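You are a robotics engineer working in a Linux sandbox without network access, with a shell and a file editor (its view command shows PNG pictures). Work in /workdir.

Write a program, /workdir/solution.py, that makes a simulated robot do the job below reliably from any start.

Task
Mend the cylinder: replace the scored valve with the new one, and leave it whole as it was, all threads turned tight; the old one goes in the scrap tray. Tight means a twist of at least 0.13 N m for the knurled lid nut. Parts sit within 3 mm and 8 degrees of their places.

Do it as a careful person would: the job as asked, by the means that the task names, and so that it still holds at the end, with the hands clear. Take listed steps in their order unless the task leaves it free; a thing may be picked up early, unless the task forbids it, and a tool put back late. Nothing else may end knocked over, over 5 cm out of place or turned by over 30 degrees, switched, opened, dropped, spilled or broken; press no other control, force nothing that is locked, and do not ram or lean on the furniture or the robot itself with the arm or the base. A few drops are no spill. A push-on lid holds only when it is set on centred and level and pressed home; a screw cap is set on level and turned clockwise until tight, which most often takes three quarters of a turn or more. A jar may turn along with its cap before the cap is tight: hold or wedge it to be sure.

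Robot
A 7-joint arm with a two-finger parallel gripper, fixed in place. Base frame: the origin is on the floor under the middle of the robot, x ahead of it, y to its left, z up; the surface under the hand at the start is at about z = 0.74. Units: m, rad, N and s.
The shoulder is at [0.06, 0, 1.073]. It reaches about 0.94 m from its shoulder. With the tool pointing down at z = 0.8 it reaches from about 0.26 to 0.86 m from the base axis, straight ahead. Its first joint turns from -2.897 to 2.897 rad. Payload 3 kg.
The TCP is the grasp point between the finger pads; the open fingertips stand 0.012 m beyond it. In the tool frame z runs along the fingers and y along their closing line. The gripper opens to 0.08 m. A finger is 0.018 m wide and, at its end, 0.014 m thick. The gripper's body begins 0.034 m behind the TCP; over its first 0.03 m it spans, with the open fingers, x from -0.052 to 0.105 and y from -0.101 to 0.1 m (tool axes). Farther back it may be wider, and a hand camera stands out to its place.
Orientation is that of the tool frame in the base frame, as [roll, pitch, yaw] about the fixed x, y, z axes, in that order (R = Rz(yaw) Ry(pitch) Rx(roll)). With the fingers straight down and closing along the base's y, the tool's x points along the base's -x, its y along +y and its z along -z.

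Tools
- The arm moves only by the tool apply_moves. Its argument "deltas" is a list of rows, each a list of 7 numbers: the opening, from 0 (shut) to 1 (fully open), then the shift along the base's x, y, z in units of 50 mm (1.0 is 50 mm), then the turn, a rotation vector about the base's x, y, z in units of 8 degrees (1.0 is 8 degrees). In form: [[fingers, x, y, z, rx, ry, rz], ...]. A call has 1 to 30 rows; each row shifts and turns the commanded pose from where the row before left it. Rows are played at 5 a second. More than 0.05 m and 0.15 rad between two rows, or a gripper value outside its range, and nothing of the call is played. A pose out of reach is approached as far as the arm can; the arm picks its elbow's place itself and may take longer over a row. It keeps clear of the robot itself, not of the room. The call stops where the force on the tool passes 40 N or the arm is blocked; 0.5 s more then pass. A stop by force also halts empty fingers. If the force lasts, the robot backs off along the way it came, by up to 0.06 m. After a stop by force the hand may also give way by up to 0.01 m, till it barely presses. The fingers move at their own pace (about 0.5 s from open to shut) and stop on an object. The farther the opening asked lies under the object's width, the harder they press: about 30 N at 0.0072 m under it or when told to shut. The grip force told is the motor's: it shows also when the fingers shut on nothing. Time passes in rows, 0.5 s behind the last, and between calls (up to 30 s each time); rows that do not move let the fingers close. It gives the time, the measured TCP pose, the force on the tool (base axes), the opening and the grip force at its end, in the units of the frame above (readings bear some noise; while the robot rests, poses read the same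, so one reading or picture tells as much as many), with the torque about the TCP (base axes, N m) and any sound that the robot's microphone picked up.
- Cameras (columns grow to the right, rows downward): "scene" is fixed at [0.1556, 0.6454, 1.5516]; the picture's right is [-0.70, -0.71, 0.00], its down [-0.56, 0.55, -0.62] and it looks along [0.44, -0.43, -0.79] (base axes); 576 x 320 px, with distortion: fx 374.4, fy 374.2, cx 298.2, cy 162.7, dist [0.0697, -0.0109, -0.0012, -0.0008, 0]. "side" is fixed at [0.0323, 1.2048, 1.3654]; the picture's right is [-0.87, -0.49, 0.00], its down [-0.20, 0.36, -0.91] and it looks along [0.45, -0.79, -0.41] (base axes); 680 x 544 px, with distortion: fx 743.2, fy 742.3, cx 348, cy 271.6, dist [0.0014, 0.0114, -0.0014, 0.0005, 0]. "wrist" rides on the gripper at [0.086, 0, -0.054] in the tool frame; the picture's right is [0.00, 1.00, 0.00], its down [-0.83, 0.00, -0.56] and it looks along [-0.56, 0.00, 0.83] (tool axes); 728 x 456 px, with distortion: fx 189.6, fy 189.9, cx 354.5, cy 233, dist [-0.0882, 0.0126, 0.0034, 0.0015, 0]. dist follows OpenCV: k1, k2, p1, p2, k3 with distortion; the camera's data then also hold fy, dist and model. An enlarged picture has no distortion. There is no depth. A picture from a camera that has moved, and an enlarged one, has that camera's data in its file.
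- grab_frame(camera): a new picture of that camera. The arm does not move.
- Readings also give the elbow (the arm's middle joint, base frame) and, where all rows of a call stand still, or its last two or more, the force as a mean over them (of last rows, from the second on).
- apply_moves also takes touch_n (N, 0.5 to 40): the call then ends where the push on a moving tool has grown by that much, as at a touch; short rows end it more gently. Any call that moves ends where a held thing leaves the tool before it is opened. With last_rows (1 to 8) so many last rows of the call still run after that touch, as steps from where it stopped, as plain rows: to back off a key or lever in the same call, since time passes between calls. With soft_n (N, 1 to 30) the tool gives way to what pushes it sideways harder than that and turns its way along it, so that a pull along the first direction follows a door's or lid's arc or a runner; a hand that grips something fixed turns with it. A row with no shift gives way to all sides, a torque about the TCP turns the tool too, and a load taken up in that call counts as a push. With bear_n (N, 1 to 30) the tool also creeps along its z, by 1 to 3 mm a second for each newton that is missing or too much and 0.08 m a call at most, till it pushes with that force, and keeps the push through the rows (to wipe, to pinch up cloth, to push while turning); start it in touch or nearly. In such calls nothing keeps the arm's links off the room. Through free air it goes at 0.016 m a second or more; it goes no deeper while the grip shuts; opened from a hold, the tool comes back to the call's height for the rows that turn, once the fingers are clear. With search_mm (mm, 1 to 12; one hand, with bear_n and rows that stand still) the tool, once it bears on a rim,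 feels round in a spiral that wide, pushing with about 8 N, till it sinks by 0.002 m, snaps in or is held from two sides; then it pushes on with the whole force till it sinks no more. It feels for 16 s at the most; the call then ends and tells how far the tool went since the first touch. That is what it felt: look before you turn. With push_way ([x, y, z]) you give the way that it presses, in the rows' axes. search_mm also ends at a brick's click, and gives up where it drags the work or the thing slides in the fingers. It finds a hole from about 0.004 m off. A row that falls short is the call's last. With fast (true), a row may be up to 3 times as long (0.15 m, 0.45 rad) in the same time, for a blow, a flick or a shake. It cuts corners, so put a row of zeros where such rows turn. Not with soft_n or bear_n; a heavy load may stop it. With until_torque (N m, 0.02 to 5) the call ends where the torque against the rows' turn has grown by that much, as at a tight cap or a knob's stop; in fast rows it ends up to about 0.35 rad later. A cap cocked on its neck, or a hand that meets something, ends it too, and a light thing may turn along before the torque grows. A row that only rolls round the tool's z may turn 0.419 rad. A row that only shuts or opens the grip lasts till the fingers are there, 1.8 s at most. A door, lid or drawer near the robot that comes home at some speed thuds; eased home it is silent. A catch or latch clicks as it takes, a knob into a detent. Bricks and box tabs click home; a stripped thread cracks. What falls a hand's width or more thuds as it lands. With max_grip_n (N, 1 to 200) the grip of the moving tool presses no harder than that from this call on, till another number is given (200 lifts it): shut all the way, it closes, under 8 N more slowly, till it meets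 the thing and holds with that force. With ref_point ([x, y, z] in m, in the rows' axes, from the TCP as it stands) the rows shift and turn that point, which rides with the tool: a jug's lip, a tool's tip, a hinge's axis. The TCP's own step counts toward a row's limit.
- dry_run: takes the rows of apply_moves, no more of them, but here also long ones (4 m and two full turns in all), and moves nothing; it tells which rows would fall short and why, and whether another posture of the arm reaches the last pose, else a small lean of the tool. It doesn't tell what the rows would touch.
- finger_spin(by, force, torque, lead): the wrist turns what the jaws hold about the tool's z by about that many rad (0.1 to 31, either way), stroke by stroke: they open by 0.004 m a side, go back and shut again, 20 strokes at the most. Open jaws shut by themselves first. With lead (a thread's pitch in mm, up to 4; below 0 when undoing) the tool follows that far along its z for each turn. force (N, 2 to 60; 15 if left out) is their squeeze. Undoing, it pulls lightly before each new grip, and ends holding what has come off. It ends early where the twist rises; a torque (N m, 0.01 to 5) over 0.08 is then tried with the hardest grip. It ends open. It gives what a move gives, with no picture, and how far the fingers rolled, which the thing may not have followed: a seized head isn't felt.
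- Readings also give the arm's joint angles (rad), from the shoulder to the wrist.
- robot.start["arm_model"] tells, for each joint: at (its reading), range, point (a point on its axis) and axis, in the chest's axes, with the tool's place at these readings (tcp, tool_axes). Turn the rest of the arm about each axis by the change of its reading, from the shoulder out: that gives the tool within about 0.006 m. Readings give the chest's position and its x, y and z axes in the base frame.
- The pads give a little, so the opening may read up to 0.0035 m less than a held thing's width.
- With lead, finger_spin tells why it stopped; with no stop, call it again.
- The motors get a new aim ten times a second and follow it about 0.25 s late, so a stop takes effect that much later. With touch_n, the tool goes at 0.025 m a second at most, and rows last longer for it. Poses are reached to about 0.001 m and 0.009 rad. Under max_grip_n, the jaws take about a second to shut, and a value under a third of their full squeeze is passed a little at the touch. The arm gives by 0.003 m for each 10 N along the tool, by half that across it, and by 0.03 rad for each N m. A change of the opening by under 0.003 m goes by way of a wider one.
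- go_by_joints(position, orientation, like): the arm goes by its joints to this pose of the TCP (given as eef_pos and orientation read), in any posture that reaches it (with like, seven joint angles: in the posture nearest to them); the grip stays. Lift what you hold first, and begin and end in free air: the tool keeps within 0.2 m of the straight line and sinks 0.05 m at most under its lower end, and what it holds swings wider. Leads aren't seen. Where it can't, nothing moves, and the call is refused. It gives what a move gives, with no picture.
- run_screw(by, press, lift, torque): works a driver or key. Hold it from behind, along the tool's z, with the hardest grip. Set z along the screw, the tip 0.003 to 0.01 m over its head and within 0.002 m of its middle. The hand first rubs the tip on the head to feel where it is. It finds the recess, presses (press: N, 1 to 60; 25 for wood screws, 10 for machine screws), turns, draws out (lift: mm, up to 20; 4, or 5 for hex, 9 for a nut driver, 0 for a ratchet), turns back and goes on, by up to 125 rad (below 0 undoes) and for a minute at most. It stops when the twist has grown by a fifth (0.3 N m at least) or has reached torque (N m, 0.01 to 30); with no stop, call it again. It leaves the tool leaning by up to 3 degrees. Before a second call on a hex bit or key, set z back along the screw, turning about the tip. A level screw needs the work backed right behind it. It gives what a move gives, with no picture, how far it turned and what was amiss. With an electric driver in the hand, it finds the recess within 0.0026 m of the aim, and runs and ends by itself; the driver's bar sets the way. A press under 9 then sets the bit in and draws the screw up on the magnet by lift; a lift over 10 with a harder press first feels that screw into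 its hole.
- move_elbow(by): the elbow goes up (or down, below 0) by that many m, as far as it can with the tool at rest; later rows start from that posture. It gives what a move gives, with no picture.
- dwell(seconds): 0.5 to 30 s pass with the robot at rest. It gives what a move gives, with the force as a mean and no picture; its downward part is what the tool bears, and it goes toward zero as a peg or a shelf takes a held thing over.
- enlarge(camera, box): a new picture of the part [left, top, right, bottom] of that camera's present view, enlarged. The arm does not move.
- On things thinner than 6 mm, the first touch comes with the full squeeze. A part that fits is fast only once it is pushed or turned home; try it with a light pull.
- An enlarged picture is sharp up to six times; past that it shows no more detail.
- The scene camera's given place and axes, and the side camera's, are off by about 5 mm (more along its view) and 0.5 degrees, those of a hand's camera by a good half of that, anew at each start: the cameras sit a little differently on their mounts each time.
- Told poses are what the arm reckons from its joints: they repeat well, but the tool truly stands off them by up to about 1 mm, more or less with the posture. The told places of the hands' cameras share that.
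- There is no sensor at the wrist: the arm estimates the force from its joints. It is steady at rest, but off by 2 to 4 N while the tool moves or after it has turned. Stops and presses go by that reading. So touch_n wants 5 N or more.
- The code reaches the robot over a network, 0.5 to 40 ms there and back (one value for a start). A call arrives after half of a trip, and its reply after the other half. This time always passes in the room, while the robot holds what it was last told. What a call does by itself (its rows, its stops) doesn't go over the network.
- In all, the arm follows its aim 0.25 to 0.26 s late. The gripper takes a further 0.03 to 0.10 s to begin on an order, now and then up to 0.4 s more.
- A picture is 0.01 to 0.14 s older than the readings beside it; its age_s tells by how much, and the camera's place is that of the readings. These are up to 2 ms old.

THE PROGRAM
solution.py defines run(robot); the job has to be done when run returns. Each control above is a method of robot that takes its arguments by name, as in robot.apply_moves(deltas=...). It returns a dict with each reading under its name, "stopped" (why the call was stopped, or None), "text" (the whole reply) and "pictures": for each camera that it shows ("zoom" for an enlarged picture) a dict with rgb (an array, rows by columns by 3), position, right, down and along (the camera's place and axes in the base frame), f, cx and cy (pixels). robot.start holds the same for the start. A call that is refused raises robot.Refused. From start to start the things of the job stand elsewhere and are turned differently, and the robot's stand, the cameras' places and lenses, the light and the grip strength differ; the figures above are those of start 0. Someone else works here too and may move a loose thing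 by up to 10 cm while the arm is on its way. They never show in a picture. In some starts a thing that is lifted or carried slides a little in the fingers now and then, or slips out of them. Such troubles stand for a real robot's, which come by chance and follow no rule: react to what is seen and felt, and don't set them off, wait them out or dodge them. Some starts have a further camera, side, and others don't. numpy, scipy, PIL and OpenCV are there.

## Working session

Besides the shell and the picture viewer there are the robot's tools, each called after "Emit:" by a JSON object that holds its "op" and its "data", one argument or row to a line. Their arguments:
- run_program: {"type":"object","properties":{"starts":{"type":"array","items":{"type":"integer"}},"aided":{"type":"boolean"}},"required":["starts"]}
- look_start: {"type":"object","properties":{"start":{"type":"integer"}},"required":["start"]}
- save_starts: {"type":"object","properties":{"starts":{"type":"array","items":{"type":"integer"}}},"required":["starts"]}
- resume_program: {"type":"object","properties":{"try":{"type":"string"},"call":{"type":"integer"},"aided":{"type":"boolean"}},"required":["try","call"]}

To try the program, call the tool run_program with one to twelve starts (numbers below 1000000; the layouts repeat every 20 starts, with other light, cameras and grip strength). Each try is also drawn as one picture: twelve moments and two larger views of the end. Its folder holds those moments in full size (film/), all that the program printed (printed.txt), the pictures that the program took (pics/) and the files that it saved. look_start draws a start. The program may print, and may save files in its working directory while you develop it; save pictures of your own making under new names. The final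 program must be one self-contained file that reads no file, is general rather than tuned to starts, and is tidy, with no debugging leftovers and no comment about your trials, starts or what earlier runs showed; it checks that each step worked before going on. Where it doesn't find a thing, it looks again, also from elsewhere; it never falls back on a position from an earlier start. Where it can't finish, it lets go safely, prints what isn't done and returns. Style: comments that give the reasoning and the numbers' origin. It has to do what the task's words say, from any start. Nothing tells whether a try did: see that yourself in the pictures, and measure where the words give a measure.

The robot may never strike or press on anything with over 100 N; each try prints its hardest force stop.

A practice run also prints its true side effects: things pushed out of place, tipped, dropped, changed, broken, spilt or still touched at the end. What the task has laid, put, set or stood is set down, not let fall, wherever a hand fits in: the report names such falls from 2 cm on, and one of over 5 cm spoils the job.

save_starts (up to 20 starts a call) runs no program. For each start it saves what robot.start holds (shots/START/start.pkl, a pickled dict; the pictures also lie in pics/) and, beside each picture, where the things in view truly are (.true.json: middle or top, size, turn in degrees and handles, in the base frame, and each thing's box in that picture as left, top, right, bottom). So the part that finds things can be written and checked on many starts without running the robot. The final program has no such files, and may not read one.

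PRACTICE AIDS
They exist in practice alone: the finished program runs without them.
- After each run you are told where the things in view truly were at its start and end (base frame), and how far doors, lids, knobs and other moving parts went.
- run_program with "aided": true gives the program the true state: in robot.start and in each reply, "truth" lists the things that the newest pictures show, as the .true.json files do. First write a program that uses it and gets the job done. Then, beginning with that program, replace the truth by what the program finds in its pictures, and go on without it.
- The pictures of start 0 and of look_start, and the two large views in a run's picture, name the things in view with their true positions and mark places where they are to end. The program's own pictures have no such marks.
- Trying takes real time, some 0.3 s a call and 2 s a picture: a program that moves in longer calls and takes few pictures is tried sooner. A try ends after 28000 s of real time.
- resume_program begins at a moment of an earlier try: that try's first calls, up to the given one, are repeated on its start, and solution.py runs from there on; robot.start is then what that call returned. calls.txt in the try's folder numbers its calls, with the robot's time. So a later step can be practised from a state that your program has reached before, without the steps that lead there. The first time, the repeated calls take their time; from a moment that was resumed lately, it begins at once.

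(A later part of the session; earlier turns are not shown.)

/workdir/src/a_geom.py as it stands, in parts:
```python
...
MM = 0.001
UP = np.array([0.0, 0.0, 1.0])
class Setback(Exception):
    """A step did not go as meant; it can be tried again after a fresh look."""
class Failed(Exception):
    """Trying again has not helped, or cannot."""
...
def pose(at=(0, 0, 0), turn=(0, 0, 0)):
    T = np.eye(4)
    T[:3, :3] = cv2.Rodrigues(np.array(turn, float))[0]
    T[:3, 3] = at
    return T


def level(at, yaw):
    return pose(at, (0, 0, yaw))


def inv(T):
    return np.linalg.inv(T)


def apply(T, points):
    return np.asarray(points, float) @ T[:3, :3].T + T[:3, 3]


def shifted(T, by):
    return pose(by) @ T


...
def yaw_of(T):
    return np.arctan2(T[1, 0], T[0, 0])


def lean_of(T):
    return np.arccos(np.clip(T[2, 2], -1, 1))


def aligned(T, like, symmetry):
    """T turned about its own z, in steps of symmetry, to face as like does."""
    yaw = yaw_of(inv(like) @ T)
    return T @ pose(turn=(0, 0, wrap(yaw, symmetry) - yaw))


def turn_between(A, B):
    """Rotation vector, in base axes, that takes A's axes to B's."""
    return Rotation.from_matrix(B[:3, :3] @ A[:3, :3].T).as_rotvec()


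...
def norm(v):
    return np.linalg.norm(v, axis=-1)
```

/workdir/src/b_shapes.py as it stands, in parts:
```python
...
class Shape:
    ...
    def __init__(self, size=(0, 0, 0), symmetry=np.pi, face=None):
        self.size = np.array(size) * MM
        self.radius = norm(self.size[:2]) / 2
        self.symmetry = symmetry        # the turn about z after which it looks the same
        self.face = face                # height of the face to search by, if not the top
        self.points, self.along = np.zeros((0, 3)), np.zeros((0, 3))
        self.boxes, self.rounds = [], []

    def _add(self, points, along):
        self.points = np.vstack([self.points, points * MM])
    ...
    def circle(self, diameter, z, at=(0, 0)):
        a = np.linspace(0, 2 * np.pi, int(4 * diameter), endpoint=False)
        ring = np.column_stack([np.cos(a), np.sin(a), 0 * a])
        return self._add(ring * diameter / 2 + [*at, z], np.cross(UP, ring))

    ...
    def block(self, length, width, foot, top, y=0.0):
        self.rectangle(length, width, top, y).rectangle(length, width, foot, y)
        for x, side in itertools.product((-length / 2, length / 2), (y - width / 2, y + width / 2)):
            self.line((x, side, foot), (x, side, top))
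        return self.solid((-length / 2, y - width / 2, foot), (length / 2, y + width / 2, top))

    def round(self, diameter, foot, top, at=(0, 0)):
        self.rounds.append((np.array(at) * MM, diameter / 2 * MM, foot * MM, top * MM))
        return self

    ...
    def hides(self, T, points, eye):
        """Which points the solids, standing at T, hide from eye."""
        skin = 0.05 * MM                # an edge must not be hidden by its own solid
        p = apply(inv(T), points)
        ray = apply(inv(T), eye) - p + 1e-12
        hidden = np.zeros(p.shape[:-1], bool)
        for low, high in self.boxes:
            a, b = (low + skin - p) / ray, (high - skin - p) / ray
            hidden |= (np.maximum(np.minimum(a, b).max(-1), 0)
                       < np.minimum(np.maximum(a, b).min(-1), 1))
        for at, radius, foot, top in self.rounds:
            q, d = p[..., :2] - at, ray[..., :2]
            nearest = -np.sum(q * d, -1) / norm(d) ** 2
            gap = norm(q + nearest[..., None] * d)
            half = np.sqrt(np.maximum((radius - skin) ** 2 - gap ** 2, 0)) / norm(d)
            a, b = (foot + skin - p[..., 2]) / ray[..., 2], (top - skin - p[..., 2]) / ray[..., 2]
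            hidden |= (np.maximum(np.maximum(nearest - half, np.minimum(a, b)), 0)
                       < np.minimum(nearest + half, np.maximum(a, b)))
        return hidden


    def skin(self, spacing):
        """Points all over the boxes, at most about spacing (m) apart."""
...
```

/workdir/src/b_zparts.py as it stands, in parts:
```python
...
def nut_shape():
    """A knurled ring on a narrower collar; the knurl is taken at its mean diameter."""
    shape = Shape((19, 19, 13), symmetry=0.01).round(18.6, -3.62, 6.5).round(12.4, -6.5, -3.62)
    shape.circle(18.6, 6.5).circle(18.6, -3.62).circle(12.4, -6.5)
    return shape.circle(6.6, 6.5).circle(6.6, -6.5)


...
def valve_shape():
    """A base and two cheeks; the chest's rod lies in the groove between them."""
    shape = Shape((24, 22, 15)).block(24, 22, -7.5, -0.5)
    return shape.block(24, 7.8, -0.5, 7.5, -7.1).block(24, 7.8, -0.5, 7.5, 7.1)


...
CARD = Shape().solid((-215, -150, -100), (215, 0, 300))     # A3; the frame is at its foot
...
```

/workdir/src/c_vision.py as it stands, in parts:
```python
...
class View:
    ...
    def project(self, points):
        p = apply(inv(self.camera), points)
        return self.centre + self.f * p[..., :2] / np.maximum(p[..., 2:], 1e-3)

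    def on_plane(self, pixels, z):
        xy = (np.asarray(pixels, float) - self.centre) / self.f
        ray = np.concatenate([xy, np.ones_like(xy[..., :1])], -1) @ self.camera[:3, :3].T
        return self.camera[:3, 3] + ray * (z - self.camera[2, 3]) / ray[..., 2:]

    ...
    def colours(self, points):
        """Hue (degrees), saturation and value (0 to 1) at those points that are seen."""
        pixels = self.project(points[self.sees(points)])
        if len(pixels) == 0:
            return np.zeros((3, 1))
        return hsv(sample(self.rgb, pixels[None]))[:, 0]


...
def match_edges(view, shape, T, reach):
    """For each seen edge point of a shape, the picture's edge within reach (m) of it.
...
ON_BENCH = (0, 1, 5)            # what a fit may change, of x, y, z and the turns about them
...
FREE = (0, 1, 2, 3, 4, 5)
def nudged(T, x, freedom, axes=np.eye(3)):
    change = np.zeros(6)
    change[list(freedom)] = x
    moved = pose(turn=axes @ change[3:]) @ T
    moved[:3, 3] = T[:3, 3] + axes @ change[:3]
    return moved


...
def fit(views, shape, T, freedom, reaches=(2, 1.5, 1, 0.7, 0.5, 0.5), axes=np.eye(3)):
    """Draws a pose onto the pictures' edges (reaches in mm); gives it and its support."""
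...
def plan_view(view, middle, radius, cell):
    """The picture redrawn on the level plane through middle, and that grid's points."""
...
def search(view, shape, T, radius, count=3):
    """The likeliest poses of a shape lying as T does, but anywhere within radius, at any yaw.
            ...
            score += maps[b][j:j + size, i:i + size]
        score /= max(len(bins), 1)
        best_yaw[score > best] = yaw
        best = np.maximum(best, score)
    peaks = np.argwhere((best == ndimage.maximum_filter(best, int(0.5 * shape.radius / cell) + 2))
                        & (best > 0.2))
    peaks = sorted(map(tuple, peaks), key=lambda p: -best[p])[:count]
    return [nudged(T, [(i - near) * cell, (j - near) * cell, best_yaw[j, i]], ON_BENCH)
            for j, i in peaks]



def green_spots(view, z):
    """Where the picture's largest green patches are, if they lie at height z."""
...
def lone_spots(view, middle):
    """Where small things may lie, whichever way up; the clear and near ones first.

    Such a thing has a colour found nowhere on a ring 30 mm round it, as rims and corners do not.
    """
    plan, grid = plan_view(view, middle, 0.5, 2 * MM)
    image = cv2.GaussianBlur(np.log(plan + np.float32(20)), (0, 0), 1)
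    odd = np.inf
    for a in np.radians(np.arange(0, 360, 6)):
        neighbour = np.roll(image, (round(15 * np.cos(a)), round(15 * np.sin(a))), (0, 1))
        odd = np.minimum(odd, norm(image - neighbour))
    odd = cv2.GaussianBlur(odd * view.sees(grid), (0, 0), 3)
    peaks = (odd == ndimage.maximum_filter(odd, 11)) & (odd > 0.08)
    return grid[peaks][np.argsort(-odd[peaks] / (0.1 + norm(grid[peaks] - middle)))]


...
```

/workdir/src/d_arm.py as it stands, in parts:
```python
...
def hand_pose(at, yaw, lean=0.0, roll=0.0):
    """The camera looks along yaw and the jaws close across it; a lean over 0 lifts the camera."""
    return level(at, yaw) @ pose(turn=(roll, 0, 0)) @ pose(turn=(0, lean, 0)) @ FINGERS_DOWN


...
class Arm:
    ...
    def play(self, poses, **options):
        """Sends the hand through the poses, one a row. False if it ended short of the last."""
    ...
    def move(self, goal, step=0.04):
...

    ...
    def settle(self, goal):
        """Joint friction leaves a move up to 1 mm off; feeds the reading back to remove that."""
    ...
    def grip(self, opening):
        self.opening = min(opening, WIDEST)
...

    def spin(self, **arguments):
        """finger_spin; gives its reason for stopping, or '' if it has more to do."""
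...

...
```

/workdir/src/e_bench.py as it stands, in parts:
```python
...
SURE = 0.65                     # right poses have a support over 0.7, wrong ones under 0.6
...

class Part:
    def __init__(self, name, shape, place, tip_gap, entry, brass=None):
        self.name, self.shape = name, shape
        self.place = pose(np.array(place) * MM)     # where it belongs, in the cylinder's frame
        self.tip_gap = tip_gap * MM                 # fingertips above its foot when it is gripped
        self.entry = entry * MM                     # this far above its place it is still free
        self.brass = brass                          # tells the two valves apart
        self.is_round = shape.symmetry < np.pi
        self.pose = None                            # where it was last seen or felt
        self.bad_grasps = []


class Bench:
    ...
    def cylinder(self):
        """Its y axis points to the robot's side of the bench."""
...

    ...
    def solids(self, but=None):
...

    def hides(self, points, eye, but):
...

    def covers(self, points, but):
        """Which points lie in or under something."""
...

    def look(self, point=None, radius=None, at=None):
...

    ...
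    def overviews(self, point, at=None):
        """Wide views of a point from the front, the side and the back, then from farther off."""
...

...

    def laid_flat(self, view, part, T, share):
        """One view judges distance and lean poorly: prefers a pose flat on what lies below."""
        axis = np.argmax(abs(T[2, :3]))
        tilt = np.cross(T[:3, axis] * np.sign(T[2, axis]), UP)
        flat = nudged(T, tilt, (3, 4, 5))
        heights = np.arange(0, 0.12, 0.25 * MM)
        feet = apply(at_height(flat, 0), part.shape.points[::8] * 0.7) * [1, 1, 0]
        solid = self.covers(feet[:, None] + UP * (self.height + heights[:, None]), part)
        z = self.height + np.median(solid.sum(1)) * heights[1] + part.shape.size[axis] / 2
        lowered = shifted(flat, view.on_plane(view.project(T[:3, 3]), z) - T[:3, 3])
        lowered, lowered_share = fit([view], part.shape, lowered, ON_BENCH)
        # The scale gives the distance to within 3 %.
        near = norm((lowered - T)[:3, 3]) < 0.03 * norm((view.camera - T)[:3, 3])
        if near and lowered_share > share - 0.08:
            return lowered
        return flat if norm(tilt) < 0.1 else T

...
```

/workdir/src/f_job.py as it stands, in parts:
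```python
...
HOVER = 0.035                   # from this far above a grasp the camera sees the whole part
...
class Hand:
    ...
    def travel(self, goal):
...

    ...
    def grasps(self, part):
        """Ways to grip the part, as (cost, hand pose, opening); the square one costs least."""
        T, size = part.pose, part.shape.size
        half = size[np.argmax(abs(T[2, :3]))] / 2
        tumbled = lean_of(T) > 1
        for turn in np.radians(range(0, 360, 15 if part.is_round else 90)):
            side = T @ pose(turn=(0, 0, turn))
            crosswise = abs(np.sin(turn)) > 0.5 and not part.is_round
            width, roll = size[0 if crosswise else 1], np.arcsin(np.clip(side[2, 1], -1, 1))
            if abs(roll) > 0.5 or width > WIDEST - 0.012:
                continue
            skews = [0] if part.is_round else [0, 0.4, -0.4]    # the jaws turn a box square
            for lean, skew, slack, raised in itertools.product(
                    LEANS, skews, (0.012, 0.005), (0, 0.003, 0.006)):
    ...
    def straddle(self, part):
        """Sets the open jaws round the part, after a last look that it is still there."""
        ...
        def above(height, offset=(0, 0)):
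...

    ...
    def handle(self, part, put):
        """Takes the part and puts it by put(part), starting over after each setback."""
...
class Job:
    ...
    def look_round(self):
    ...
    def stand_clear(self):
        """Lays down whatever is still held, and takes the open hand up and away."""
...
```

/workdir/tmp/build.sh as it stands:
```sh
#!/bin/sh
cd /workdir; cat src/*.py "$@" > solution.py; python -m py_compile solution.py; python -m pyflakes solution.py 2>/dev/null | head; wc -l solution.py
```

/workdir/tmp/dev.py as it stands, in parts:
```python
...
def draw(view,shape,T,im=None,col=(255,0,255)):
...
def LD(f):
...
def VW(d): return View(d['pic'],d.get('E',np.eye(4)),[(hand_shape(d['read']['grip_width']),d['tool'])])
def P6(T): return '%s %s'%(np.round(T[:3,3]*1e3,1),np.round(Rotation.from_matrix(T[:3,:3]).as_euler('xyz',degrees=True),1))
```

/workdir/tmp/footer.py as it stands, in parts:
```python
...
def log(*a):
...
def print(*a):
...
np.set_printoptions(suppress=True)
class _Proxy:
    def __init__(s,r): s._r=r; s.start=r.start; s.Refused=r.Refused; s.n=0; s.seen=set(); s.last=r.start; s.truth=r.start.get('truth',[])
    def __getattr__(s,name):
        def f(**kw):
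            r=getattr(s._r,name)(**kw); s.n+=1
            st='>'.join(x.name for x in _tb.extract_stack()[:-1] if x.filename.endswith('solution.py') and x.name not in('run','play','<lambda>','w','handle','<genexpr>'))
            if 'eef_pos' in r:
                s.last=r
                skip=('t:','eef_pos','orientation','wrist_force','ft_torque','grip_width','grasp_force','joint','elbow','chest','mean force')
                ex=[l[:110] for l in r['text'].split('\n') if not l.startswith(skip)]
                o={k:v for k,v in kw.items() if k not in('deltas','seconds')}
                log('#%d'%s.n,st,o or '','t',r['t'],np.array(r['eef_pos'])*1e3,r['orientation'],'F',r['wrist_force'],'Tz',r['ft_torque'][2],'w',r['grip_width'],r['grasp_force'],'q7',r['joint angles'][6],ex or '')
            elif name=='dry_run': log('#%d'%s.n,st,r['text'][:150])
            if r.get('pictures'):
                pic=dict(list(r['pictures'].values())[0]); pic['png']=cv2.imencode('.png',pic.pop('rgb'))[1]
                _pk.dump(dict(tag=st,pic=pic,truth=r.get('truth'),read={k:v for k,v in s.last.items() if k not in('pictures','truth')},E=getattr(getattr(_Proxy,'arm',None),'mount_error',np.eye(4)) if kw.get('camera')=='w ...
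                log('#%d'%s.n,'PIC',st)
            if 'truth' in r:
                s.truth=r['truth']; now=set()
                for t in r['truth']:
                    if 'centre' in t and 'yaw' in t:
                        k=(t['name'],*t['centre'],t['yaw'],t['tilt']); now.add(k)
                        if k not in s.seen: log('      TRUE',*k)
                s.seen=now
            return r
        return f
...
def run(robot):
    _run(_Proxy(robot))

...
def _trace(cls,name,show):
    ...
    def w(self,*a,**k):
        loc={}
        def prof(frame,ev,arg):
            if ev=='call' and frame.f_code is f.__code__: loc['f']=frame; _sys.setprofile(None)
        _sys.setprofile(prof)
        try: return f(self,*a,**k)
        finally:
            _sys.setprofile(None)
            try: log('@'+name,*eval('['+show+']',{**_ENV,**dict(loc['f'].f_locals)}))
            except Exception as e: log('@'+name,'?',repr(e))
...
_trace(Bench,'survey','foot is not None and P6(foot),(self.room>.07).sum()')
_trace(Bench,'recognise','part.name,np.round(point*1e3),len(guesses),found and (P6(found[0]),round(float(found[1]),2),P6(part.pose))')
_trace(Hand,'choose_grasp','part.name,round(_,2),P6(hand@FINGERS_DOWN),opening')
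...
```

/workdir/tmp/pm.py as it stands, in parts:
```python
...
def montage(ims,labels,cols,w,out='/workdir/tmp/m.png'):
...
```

View /workdir/tmp/m.png

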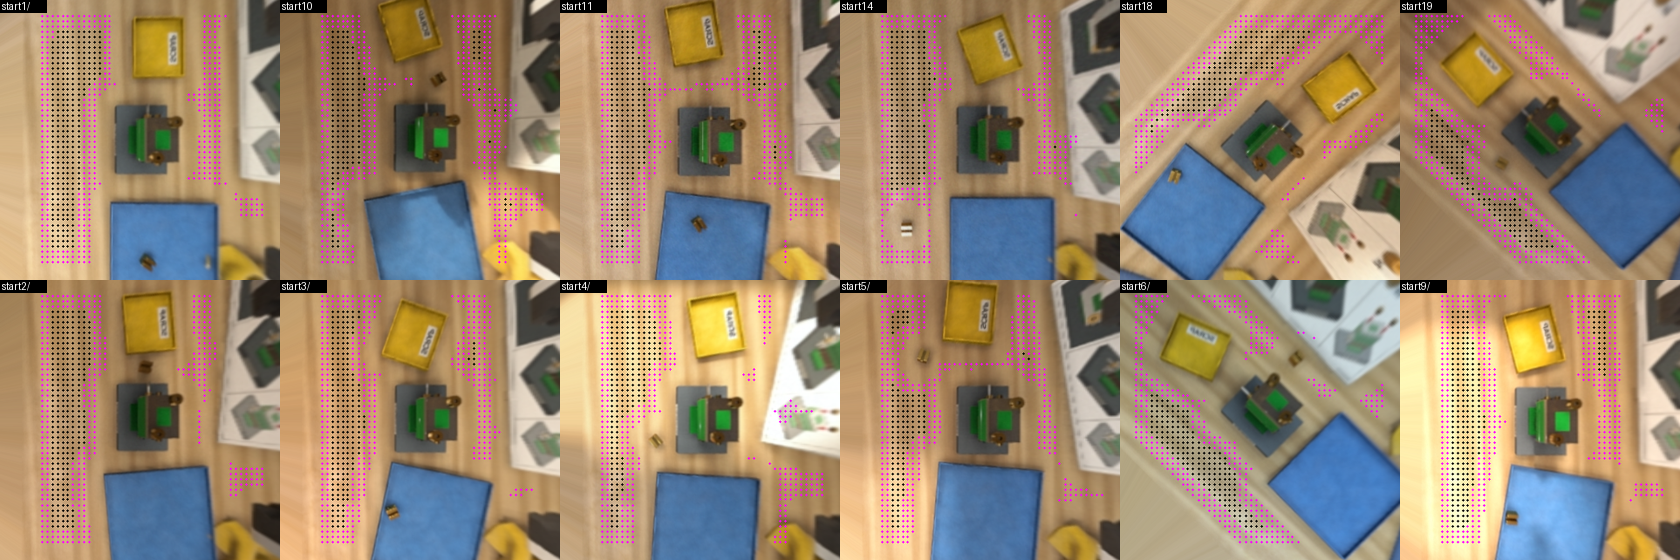

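```bash
cd /workdir && cat >> tmp/dev.py <<'E'
def MV(run,ns,cols=2,w=728): montage([LD('/workdir/runs/%s/v%03d.pkl'%(run,n))['pic']['rgb'] for n in ns],[str(n) for n in ns],cols,w)
E
python - <<'E'
exec(open('tmp/dev.py').read())
MV('011_start0',(94,98,100,123))
print([t for t in LD('runs/011_start0/v098.pkl')['truth'] if 'nut' in t['name']])
E
```

```text
[{'name': 'knurled lid nut', 'centre': [0.464, 0.348, 0.746], 'size': [0.019, 0.019, 0.013], 'yaw': -90.0, 'tilt': 0, 'foot_top_z': [0.74, 0.753]}, {'name': 'knurled lid nut', 'centre': [0.497, 0.321, 0.749], 'size': [0.019, 0.019, 0.013], 'yaw': -9.0, 'tilt': 48, 'foot_top_z': [0.736, 0.762]}]
```

View /workdir/tmp/m.png

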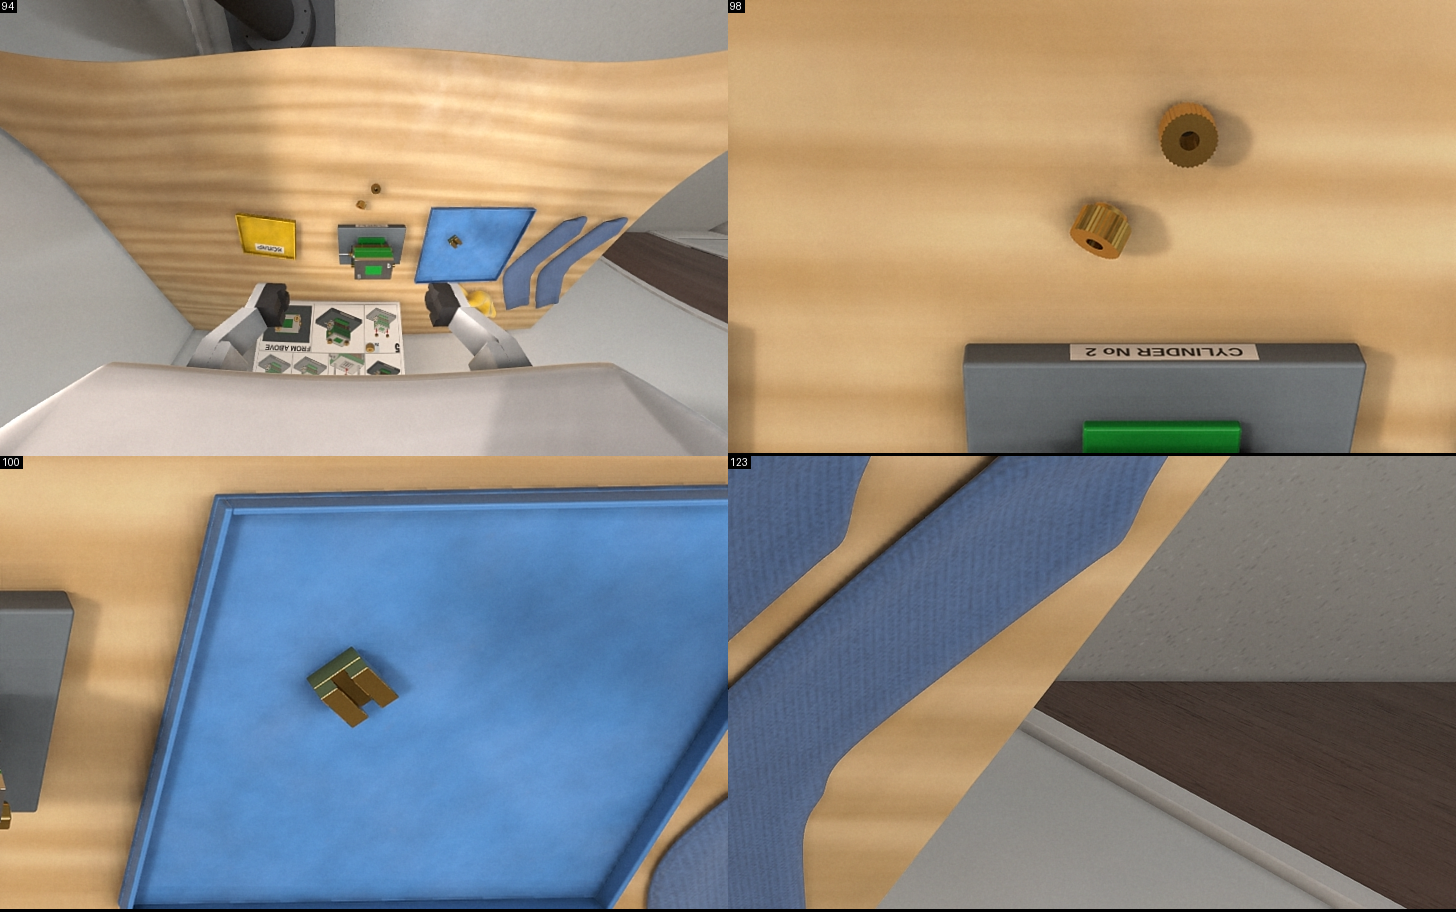

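```bash
cd /workdir && grep -B2 '^@recognise new valve' runs/011_start0/log.txt | cut -c1-80; python - <<'E'
exec(open('tmp/dev.py').read())
import re
txt=open('runs/011_start0/log.txt').read()
n=int(re.findall(r'#(\d+) PIC[^\n]*\n(?:[^\n]*TRUE[^\n]*\n)*@recognise new valve \[589',txt)[0]); print(n)
d=LD('runs/011_start0/v%03d.pkl'%n); v=VW(d); sh=valve_shape()
LY=[pose(turn=t) for t in ((0, 0, 0), (np.pi / 2, 0, 0), (0, np.pi / 2, 0), (np.pi, 0, 0))]
ims=[];lab=[]
for w in LY:
    t0=time.time()
    r=[fit([v],sh,g,FREE) for g in search(v,sh,pose((.589,.542,.751))@w,0.02)]
    for T,s in r: print(P6(T),round(s,2),len(match_edges(v,sh,T,MM)[0]))
    T,s=max(r,key=lambda x:x[1]); c=v.project(T[:3,3]).astype(int)
    ims.append(draw(v,sh,T)[c[1]-70:c[1]+70,c[0]-70:c[0]+70]); lab.append('%.2f'%s); print(time.time()-t0)
ims.append(v.rgb[c[1]-70:c[1]+70,c[0]-70:c[0]+70]); lab.append('raw')
d=LD('runs/011_start0/v098.pkl'); v=VW(d); sh=nut_shape()
for a in (0,48,90,180):
    r=[fit([v],sh,g,FREE) for g in search(v,sh,pose((.499,.317,.749),(0,np.radians(a),0)),0.02)]
    for T,s in r: print(P6(T),round(np.degrees(lean_of(T))),round(s,2),len(match_edges(v,sh,T,MM)[0]))
    T,s=max(r,key=lambda x:x[1]); c=v.project(T[:3,3]).astype(int)
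    ims.append(draw(v,sh,T)[c[1]-70:c[1]+70,c[0]-70:c[0]+70]); lab.append('%.2f'%s)
montage(ims,lab,5,300)
E
```

```text
#36 look_round>find>recognise>look>look  t 38.7 [ 554.2  343.4 1040.1] [-3.14, 0
#37 PIC look_round>find>recognise>look>look
@recognise new valve [585. 371. 848.] 4 None
#38 look_round>find>recognise>look>look  t 40.4 [ 554.2  343.4 1040.1] [-3.14, 0
#39 PIC look_round>find>recognise>look>look
@recognise new valve [589. 542. 751.] 4 ('[592.3 546.5 744.1] [ 178.4    1.1 -12
39
[593.1 548.2 741.8] [ 3.  -1.6 50.9] 0.87 356
[607.3 529.1 751.2] [-0.7 -2.9 56.5] 0.15 338
0.07905268669128418
[601.7 554.6 728.5] [93.5  2.8 50.5] 0.62 325
[583.8 551.6 750.8] [95.7  0.2 49.8] 0.48 324
[572.9 558.9 751.1] [ 90.9  -7.6 140.2] 0.32 254
0.11100888252258301
[596.5 552.6 745.2] [-81.   84.4 151.2] 0.64 291
[588.8 561.6 730.5] [106.7  77.2  65.3] 0.6 332
[573.5 558.3 749.3] [108.4  82.2 158.9] 0.36 288
0.11067986488342285
[593.  548.1 741.7] [-176.5   -4.5   50.6] 0.74 281
[602.8 543.4 739.7] [174.8   4.3  67.6] 0.29 281
[573.7 558.6 749.2] [-172.5    2.1   50.5] 0.37 281
0.08445048332214355
[500.3 320.7 740.6] [-1.3 -1.6  0. ] 2 0.4 154
[497.8 332.5 753. ] [-4.7 -8.   0.2] 9 0.34 154
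[498.5 333.5 744. ] [ 8.8 -6.3 -0.4] 11 0.3 154
[496.8 320.  750.1] [  0.7  48.1 -35. ] 48 0.81 181
[481.  322.5 751.1] [ 4.  52.2 -9.8] 52 0.29 176
[477.3 335.4 755.4] [   1.7   42.6 -144.9] 43 0.23 154
[502.8 322.3 740.2] [-168.8   90.    87.4] 90 0.49 155
[506.  331.9 733.2] [-178.2   88.5  -99.4] 91 0.41 162
[508.2 314.5 751.4] [-180.    86.1  -25.1] 94 0.49 181
[499.8 318.8 741.1] [ 179.7    7.  -180. ] 173 0.45 203
[495.7 332.2 751.3] [ 177.5    2.5 -180. ] 176 0.26 203
```

View /workdir/tmp/m.png

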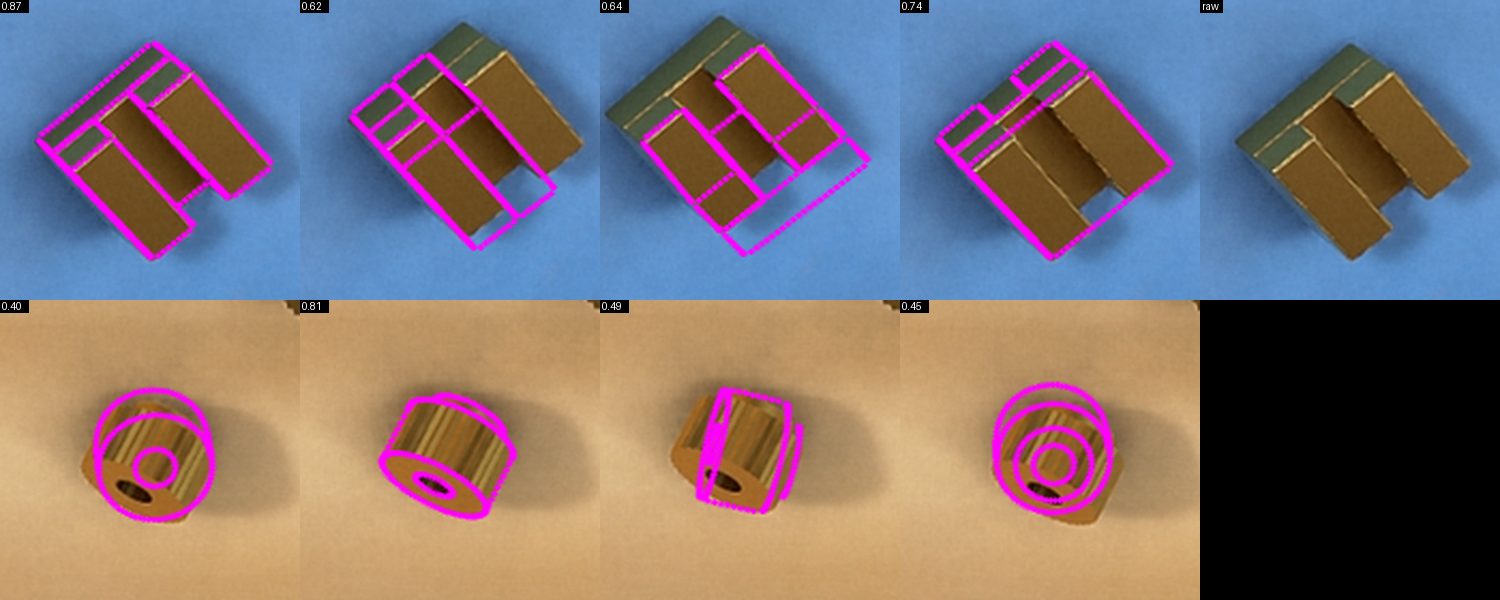

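```bash
cd /workdir && grep -A3 'screw_on>spin' runs/011_start7/log.txt | grep 'spin {\|lid nut 0.6' | sed -E "s/\{'by[^}]*\}//; s/\[-?3\.[0-9]+, [-0-9.]+, [-0-9.]+\]//; s/'stops so far[^']*',//; s/F \[[^]]*\]//" | cut -c1-200 | tail -n +19 | paste - - | cut -c1-260; grep -h "Tz" runs/011_start7/log.txt | sed -n 45,110p | awk '{for(i=1;i<=NF;i++){if($i=="Tz")t=$(i+1); if($i=="q7")q=$(i+1)}; n=split($2,a,">"); printf "%s %s %s | ", a[n],q,t}'
```

```text
#665 screw_on>spin  t 2178.3 [667.6 264.5 845.2]   Tz -0.51 w 0.0288 0.0 q7 2.042 [ 'fingers rolled: 19.024', 'strokes: 7']	      TRUE knurled lid nut 0.667 0.264 0.835 -31.0 0
#678 screw_on>spin  t 2261.9 [667.  263.7 841.1]   Tz -0.44 w 0.0288 0.1 q7 2.011 [ 'fingers rolled: 19.024', 'strokes: 7']	      TRUE knurled lid nut 0.667 0.264 0.834 -47.0 0
#691 screw_on>spin  t 2350.7 [666.7 263.8 842.6]   Tz -0.53 w 0.0288 0.0 q7 2.0 [ 'fingers rolled: 19.024', 'strokes: 7']	      TRUE knurled lid nut 0.667 0.263 0.834 -52.0 0
#700 screw_on>spin  t 2392.7 [666.7 263.8 842. ]   Tz -0.15 w 0.0288 0.2 q7 -0.305 [ 'fingers rolled: 3.578', 'strokes: 4', 'stopped: the twist at the wrist rose to the torque asked for']	      TRUE knurled lid nut 0.667 0.264 0.834 -53.0 0
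#713 screw_on>spin  t 2481.7 [667.2 264.1 842.5]   Tz -0.46 w 0.0288 0.0 q7 0.71 [ 'fingers rolled: 14.434', 'strokes: 9']	      TRUE knurled lid nut 0.667 0.264 0.834 -57.0 0
#725 screw_on>spin  t 2545.9 [667.1 264.3 842. ]   Tz -0.09 w 0.0288 0.0 q7 -0.552 [ 'fingers rolled: 9.669', 'strokes: 6', 'stopped: the twist at the wrist rose to the torque asked for']	      TRUE knurled lid nut 0.667 0.263 0.834 -58.0 0
#738 screw_on>spin  t 2628.7 [666.9 263.4 841.5]   Tz -0.6 w 0.0288 0.2 q7 1.997 [ 'fingers rolled: 19.024', 'strokes: 7']	      TRUE knurled lid nut 0.667 0.263 0.834 -60.0 0
#843 screw_on>spin  t 3158.9 [666.5 263.7 844.7]   Tz -0.76 w 0.0288 0.1 q7 2.018 [ 'fingers rolled: 19.024', 'strokes: 7']	      TRUE knurled lid nut 0.666 0.263 0.835 -119.0 0
#895 screw_on>spin  t 3365.1 [666.2 263.6 845.2]   Tz -0.41 w 0.0288 0.2 q7 2.042 [ 'fingers rolled: 19.024', 'strokes: 7']	      TRUE knurled lid nut 0.666 0.263 0.835 -125.0 0
#954 screw_on>spin  t 3578.2 [665.7 262.9 845.2]   Tz -0.44 w 0.0288 0.0 q7 2.047 [ 'fingers rolled: 19.024', 'strokes: 7']	      TRUE knurled lid nut 0.666 0.262 0.835 -139.0 0
#1006 screw_on>spin  t 3784.3 [665.4 262.9 843.8]   Tz -0.63 w 0.0285 0.2 q7 2.028 [ 'fingers rolled: 19.024', 'strokes: 7']	      TRUE knurled lid nut 0.666 0.262 0.835 -148.0 0
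#1019 screw_on>spin  t 3871.7 [665.3 262.2 841.3]   Tz -0.28 w 0.0288 0.1 q7 -0.035 [ 'fingers rolled: 13.247', 'strokes: 9', 'stopped: it turns too hard, or the strokes slip, at about 0.24 N m']	      TRUE knurled lid nut 0.666 0.262 0.834 -160.0 0
#1027 screw_on>spin  t 3950.2 [665.5 262.1 843. ]   Tz -0.55 w 0.0288 0.0 q7 2.011 [ 'fingers rolled: 19.024', 'strokes: 7']	      TRUE knurled lid nut 0.666 0.262 0.834 -166.0 0
#1040 screw_on>spin  t 4035.2 [665.8 262.5 842.1]   Tz -0.64 w 0.0288 0.0 q7 2.03 [ 'fingers rolled: 19.024', 'strokes: 7']	      TRUE knurled lid nut 0.666 0.262 0.834 -170.0 0
#1053 screw_on>spin  t 4117.6 [665.6 261.8 841. ]   Tz -0.76 w 0.0288 0.1 q7 2.009 [ 'fingers rolled: 19.024', 'strokes: 7']	      TRUE knurled lid nut 0.666 0.262 0.834 -172.0 0
#1066 screw_on>spin  t 4194.5 [665.6 260.8 842.8]   Tz -0.49 w 0.0285 0.0 q7 2.016 [ 'fingers rolled: 15.882', 'strokes: 6']	      TRUE knurled lid nut 0.666 0.262 0.834 -174.0 0
#1075 screw_on>spin  t 4278.5 [665.5 262.2 842. ]   Tz -0.64 w 0.0285 0.1 q7 2.0 [ 'fingers rolled: 19.024', 'strokes: 7']	      TRUE knurled lid nut 0.665 0.261 0.834 -177.0 0
move -0.719 0.09 | feel -0.691 -0.13 | grip -0.691 -0.09 | move -0.723 -0.41 | look -0.723 -0.49 | move -0.817 -0.44 | move -0.888 -0.3 | move -0.887 -0.35 | look -0.887 -0.27 | feel -0.871 0.18 | settle -0.862 0.08 | settle -0.864 0.05 | settle -0.862 -0.02 | settle -0.862 -0.02 | spin -3.437 0.09 | spin -3.438 -0.05 | feel -3.452 0.12 | look -3.452 0.05 | move -3.452 0.0 | move -0.925 -0.07 | move -0.742 0.16 | feel -0.705 -0.01 | grip -0.705 -0.05 | move -0.756 -0.28 | look -0.756 -0.16 | move -0.911 -0.16 | move -0.916 -0.02 | move -0.913 -0.15 | look -0.913 -0.1 | feel -0.897 0.01 | settle -0.888 -0.01 | settle -0.888 0.08 | settle -0.895 -0.02 |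 settle -0.904 0.13 | settle -0.887 -0.15 | grip -0.888 -0.2 | feel -0.897 0.12 | look -0.897 0.02 | move -0.906 0.28 | move -0.599 0.35 | move -0.506 0.16 | feel -0.485 0.05 | grip -0.485 0.07 | move -0.513 -0.18 | look -0.513 -0.16 | move -0.599 -0.12 | move -0.923 -0.1 | move -0.909 0.04 | look -0.909 0.11 | feel -0.892 -0.07 | settle -0.894 -0.07 | settle -0.892 -0.05 | settle -0.885 0.19 | settle -0.892 -0.09 | settle -0.894 -0.25 | grip -0.894 -0.17 | feel -0.911 -0.06 | look -0.911 -0.02 | move -0.92 0.11 | move -1.197 -0.02 | move -0.991 -0.03 | feel -0.948 0.1 | grip -0.946 -0.04 | move -1.005 -0.08 | look -1.005 -0.02 | move -1.192 0.02 | 
```

```bash
cd /workdir && cp -r src src_v1 && python - <<'E'
import re
def sub(f,a,b):
    s=open(f).read(); assert s.count(a)==1,(f,a,s.count(a)); open(f,'w').write(s.replace(a,b))
def between(f,a,b,new):
    s=open(f).read(); i=s.index(a); j=s.index(b,i) if b else len(s); open(f,'w').write(s[:i]+new+s[j:])
open('tmp/ed.py','w').write('''def sub(f,a,b):
    f='/workdir/'+f; s=open(f).read(); assert s.count(a)==1,(f,a,s.count(a)); open(f,'w').write(s.replace(a,b))
def between(f,a,b,new):
    f='/workdir/'+f; s=open(f).read(); i=s.index(a); j=s.index(b,i) if b else len(s); open(f,'w').write(s[:i]+new+s[j:])
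''')
sub('src/b_shapes.py',"""        self.boxes, self.rounds = [], []
""","""        self.boxes, self.rounds = [], []
        self.rests = [np.eye(4)]        # the ways it can come to lie
""")
sub('src/b_shapes.py',"""        return hidden


    def skin""","""        return hidden

    def skin""")
sub('src/b_zparts.py',"""    shape.circle(18.6, 6.5).circle""","""    # After a fall it may lie on the rims of collar and ring, on its side, or on its top.
    shape.rests += [pose(turn=(0, lean, 0)) for lean in np.radians([48, 90, 180])]
    shape.circle(18.6, 6.5).circle""")
sub('src/b_zparts.py',"""    return shape.block(24, 7.8, -0.5""","""    shape.rests += [pose(turn=turn) for turn in np.radians([(90, 0, 0), (0, 90, 0), (180, 0, 0)])]
    return shape.block(24, 7.8, -0.5""")
between('src/e_bench.py','LYING =','\n\nclass Part','''

def range_doubt(distance):
    """How far off one picture's distance to a part may be: 4 mm from close, 22 mm from above."""
    return 0.001 + 0.17 * distance ** 2
''')
between('src/e_bench.py','    def laid_flat',None,'''    def laid_down(self, view, part, T, share):
        """One view judges distance and lean poorly: prefers a pose at rest on what lies below."""
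        axis = np.argmax(abs(T[2, :3]))
        tilt = np.cross(T[:3, axis] * np.sign(T[2, axis]), UP)
        if norm(tilt) < 0.0025 / part.shape.radius:
            T = nudged(T, tilt, (3, 4, 5))
        heights = np.arange(0, 0.12, 0.25 * MM)
        feet = apply(T, part.shape.points[::8] * 0.7) * [1, 1, 0]
        solid = self.covers(feet[:, None] + UP * (self.height + heights[:, None]), part)
        ground = self.height + np.median(solid.sum(1)) * heights[1]
        z = ground + T[2, 3] - apply(T, part.shape.points)[:, 2].min()
        lowered = shifted(T, view.on_plane(view.project(T[:3, 3]), z) - T[:3, 3])
        lowered, lowered_share = fit([view], part.shape, lowered, ON_BENCH)
        near = norm((lowered - T)[:3, 3]) < range_doubt(norm((view.camera - T)[:3, 3]))
        return lowered if near and lowered_share > share - 0.2 else T

    def recognise(self, part, guesses, radius):
        """Looks closely for the part within radius of some guesses at one point.

        Gives the support of the best match and its pose, or 0 and None.
        """
        shape, point = part.shape, guesses[0][:3, 3]
        view = self.arm.look(point, shape.radius + radius)
        # A fit that errs in distance must not be screened by what the part lies on.
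        sight = point - view.camera[:3, 3]
        back = sight / norm(sight) * max(range_doubt(norm(sight)) - 0.004, 0)
        view.screens += [(other, shifted(T, back)) for other, T in self.solids(but=part)]
        starts = [T for guess in guesses for T in (guess, *search(view, shape, guess, radius))]
        best, found = 0, None
        for T, share in (fit([view], shape, start, FREE) for start in starts):
            # A plainer side matches a part of the true side's edges: count them, not their share.
            merit = (share - 0.4) * len(match_edges(view, shape, T, MM)[0])
            _, saturation, value = np.median(view.colours(apply(T, shape.points * 0.75)), 1)
            brass = saturation > 0.45 or value > 0.8        # 0.7 against 0.2, unless it glares
            if (share > SURE and merit > best and part.brass in (None, brass)
                    and abs(T[2, 3] - point[2]) < 0.04 and not self.is_other(view, T[:3, 3], part)):
                best, found = merit, (T, share)
        if not found:
            return 0, None
        T, share = found
        if part.is_round and lean_of(T) > 0.15:
            T = T @ pose(turn=(0, 0, np.arctan2(-T[2, 1], -T[2, 0])))       # y level, for the jaws
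        elif lean_of(T) < 0.5:
            T = aligned(T, guesses[0], shape.symmetry)
        return share, self.laid_down(view, part, T, share)

    def is_other(self, view, point, part):
        """Whether what is seen at this point is another small part, known to lie there."""
        return any(norm(view.on_plane(view.project(point), other.pose[2, 3]) - other.pose[:3, 3])
                   < 0.8 * other.shape.radius for other in self.parts
                   if other is not part and other.pose is not None and other.is_small
                   and part.is_small and not self.hides(other.pose[:3, 3], view.camera[:3, 3], other))

    def sight(self, part):
        """Whether the part is about where it should be, as seen from where the hand is."""
        guesses = [part.pose]
        if lean_of(part.pose) > 0.1:
            guesses += [pose(part.pose[:3, 3]) @ rest for rest in part.shape.rests]
        _, T = self.recognise(part, guesses, 0.012)
        if T is not None:
            part.pose = T
        return T is not None

    def find(self, part):
        """Searches round where the part last was, or else round the cylinder."""
        last = self.cylinder if part.pose is None else part.pose
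        middle = np.r_[last[:2, 3], self.height + part.shape.size[2] / 2]
        best = 0
        for view in self.overviews(middle, at=part):
            # The cylinder does not screen here, since the part may lie on top of it.
            view.screens = [view.screens[0]] + [s for s in view.screens if s[0] is CARD]
            points = [p for p in lone_spots(view, middle) if not self.is_other(view, p, part)][:8]
            if not part.is_small:
                points[:0] = [T[:3, 3] for T in search(view, part.shape, pose(middle), 0.3)]
            for point in points:
                # It lies where the line of sight first comes down on something.
                ray = np.array([view.on_plane(view.project(point), self.height + z)
                                for z in np.arange(0.12, -0.002, -MM)])
                at = ray[self.covers(ray - UP * part.shape.size[2] / 2, part).argmax()]
                guesses = [level(at, yaw_of(last)) @ rest for rest in part.shape.rests]
                share, T = self.recognise(part, guesses, 0.02 if part.is_small else 0.039)
                if share > best:
                    best, part.pose = share, T
                if best > SURE + 0.1:
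                    return
        if not best:
            raise Failed(f"the {part.name} is not to be seen")
''')
sub('src/c_vision.py',"plan, grid = plan_view(view, middle, 0.5, 2 * MM)","plan, grid = plan_view(view, middle, 0.42, 2 * MM)")
sub('src/c_vision.py',"""            for j, i in peaks]



def""","""            for j, i in peaks]


def""")
sub('tmp/footer.py',"found and (P6(found[0]),round(float(found[1]),2),P6(part.pose))","found and (P6(found[0]),round(float(found[1]),2))")
sub('tmp/footer.py',"        try: return f(self,*a,**k)","        ret=None\n        try: ret=f(self,*a,**k); return ret")
sub('tmp/footer.py',"{**_ENV,**dict","{**_ENV,'ret':ret,**dict")
sub('tmp/footer.py',"round(float(found[1]),2))","round(float(found[1]),2),P6(ret[1]))")
sub('tmp/footer.py',"            r=getattr(s._r,name)(**kw); s.n+=1","            if s.last['t']>CAP: raise _Cap()\n            r=getattr(s._r,name)(**kw); s.n+=1")
sub('tmp/footer.py',"class _Proxy:","CAP=1700\nclass _Cap(BaseException): pass\nclass _Proxy:")
sub('tmp/footer.py',"    _run(_Proxy(robot))","    try: _run(_Proxy(robot))\n    except _Cap: print('CAP')")
E
cat > tmp/drop1.py <<'E'

def _twist_tests(job,nut):
    arm,hand=job.arm,job.hand
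    hand.straddle(nut); T0=arm.aim
    def tz(n=3): 
        v=[]
        for _ in range(n): v.append(arm.robot.dwell(seconds=0.5)['ft_torque'][2])
        return v
    def roll(a,n,**k):
        A=arm.aim; ok=arm.play([A@pose(turn=(0,0,a*(i+1)/n)) for i in range(n)],**k); return ok,round(float(norm(turn_between(A,arm.tool))),2),arm.reading['ft_torque'][2]
    for closed in (0,1,0,1):
        roll(0.15,2); arm.grip(0 if closed else 0.031); a=tz(); b=roll(0.4,8); c=tz(); arm.grip(0.031); d=tz(); log('@T1',closed,a,b,c,d); arm.move(T0)
    for closed in (0,1,0,1,0,1):
        roll(0.15,2); arm.grip(0 if closed else 0.031); b=roll(0.6,12,until_torque=0.15); arm.grip(0.031); log('@T2',closed,b); arm.move(T0)
    for force in (12,60):
        arm.settle(T0); arm.spin(by=-1,force=60); log('@T3',force,arm.spin(by=5,force=force,lead=1,torque=0.2),arm.reading['text'].split('fingers rolled')[1][:24].replace('\n',' '))
    arm.move(shifted(arm.aim,UP*HOVER))
def _dropper(job,put,rng):
    st={'n':0}; arm,hand,bench=job.arm,job.hand,job.bench
    def f(part):
        if st['n']==0:
            st['n']=1
            C=bench.cylinder; at=apply(C,(rng.uniform(-.07,.07),rng.uniform(0.02,.15),0.07))
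            T=hand_pose(at,yaw_of(C)+rng.uniform(-1,1),rng.uniform(-.2,.2))
            hand.travel(shifted(T,UP*0.01)); v=np.r_[rng.normal(size=2),0]; v*=0.02/norm(v)
            arm.opening=arm.width+0.006; arm.play([shifted(T,v),shifted(T,2*v)]); arm.grip(0)
            log('@DROP',part.name,np.round(apply(inv(C),at)*1e3))
            raise Setback('DROP')
        put(part)
    return f
def _run(robot):
    rng=np.random.default_rng(int(abs(robot.start['pictures']['wrist']['f'])*1000))
    job=Job(robot); job.look_round()
    _twist_tests(job,job.nuts[1])
    parts=[job.nuts[0],job.new]
    for k in range(8):
        if not parts: break
        part=parts[k%len(parts)]
        try: job.hand.handle(part,_dropper(job,job.hand.park,rng)); print('OK')
        except Failed as e:
            print('FAILED',e); parts.remove(part); job.stand_clear()
CAP=900
def print(*a):
    log('PRINT',*a)
E
tmp/build.sh tmp/footer.py tmp/drop1.py
```

```text
1503 solution.py
```

```bash
cd /workdir && python - <<'E'
exec(open('tmp/ed.py').read())
sub('src/e_bench.py',"        self.pose = None   ","        self.is_small = shape.radius < 0.03\n        self.pose = None   ")
sub('src/f_job.py',"""        half = size[np.argmax(abs(T[2, :3]))] / 2
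        tumbled = lean_of(T) > 1
""","""        tumbled = lean_of(T) > 0.7
        half = T[2, 3] - apply(T, part.shape.points)[:, 2].min() if tumbled else size[2] / 2
""")
E
tmp/build.sh tmp/footer.py tmp/drop1.py
```

```text
1504 solution.py
```

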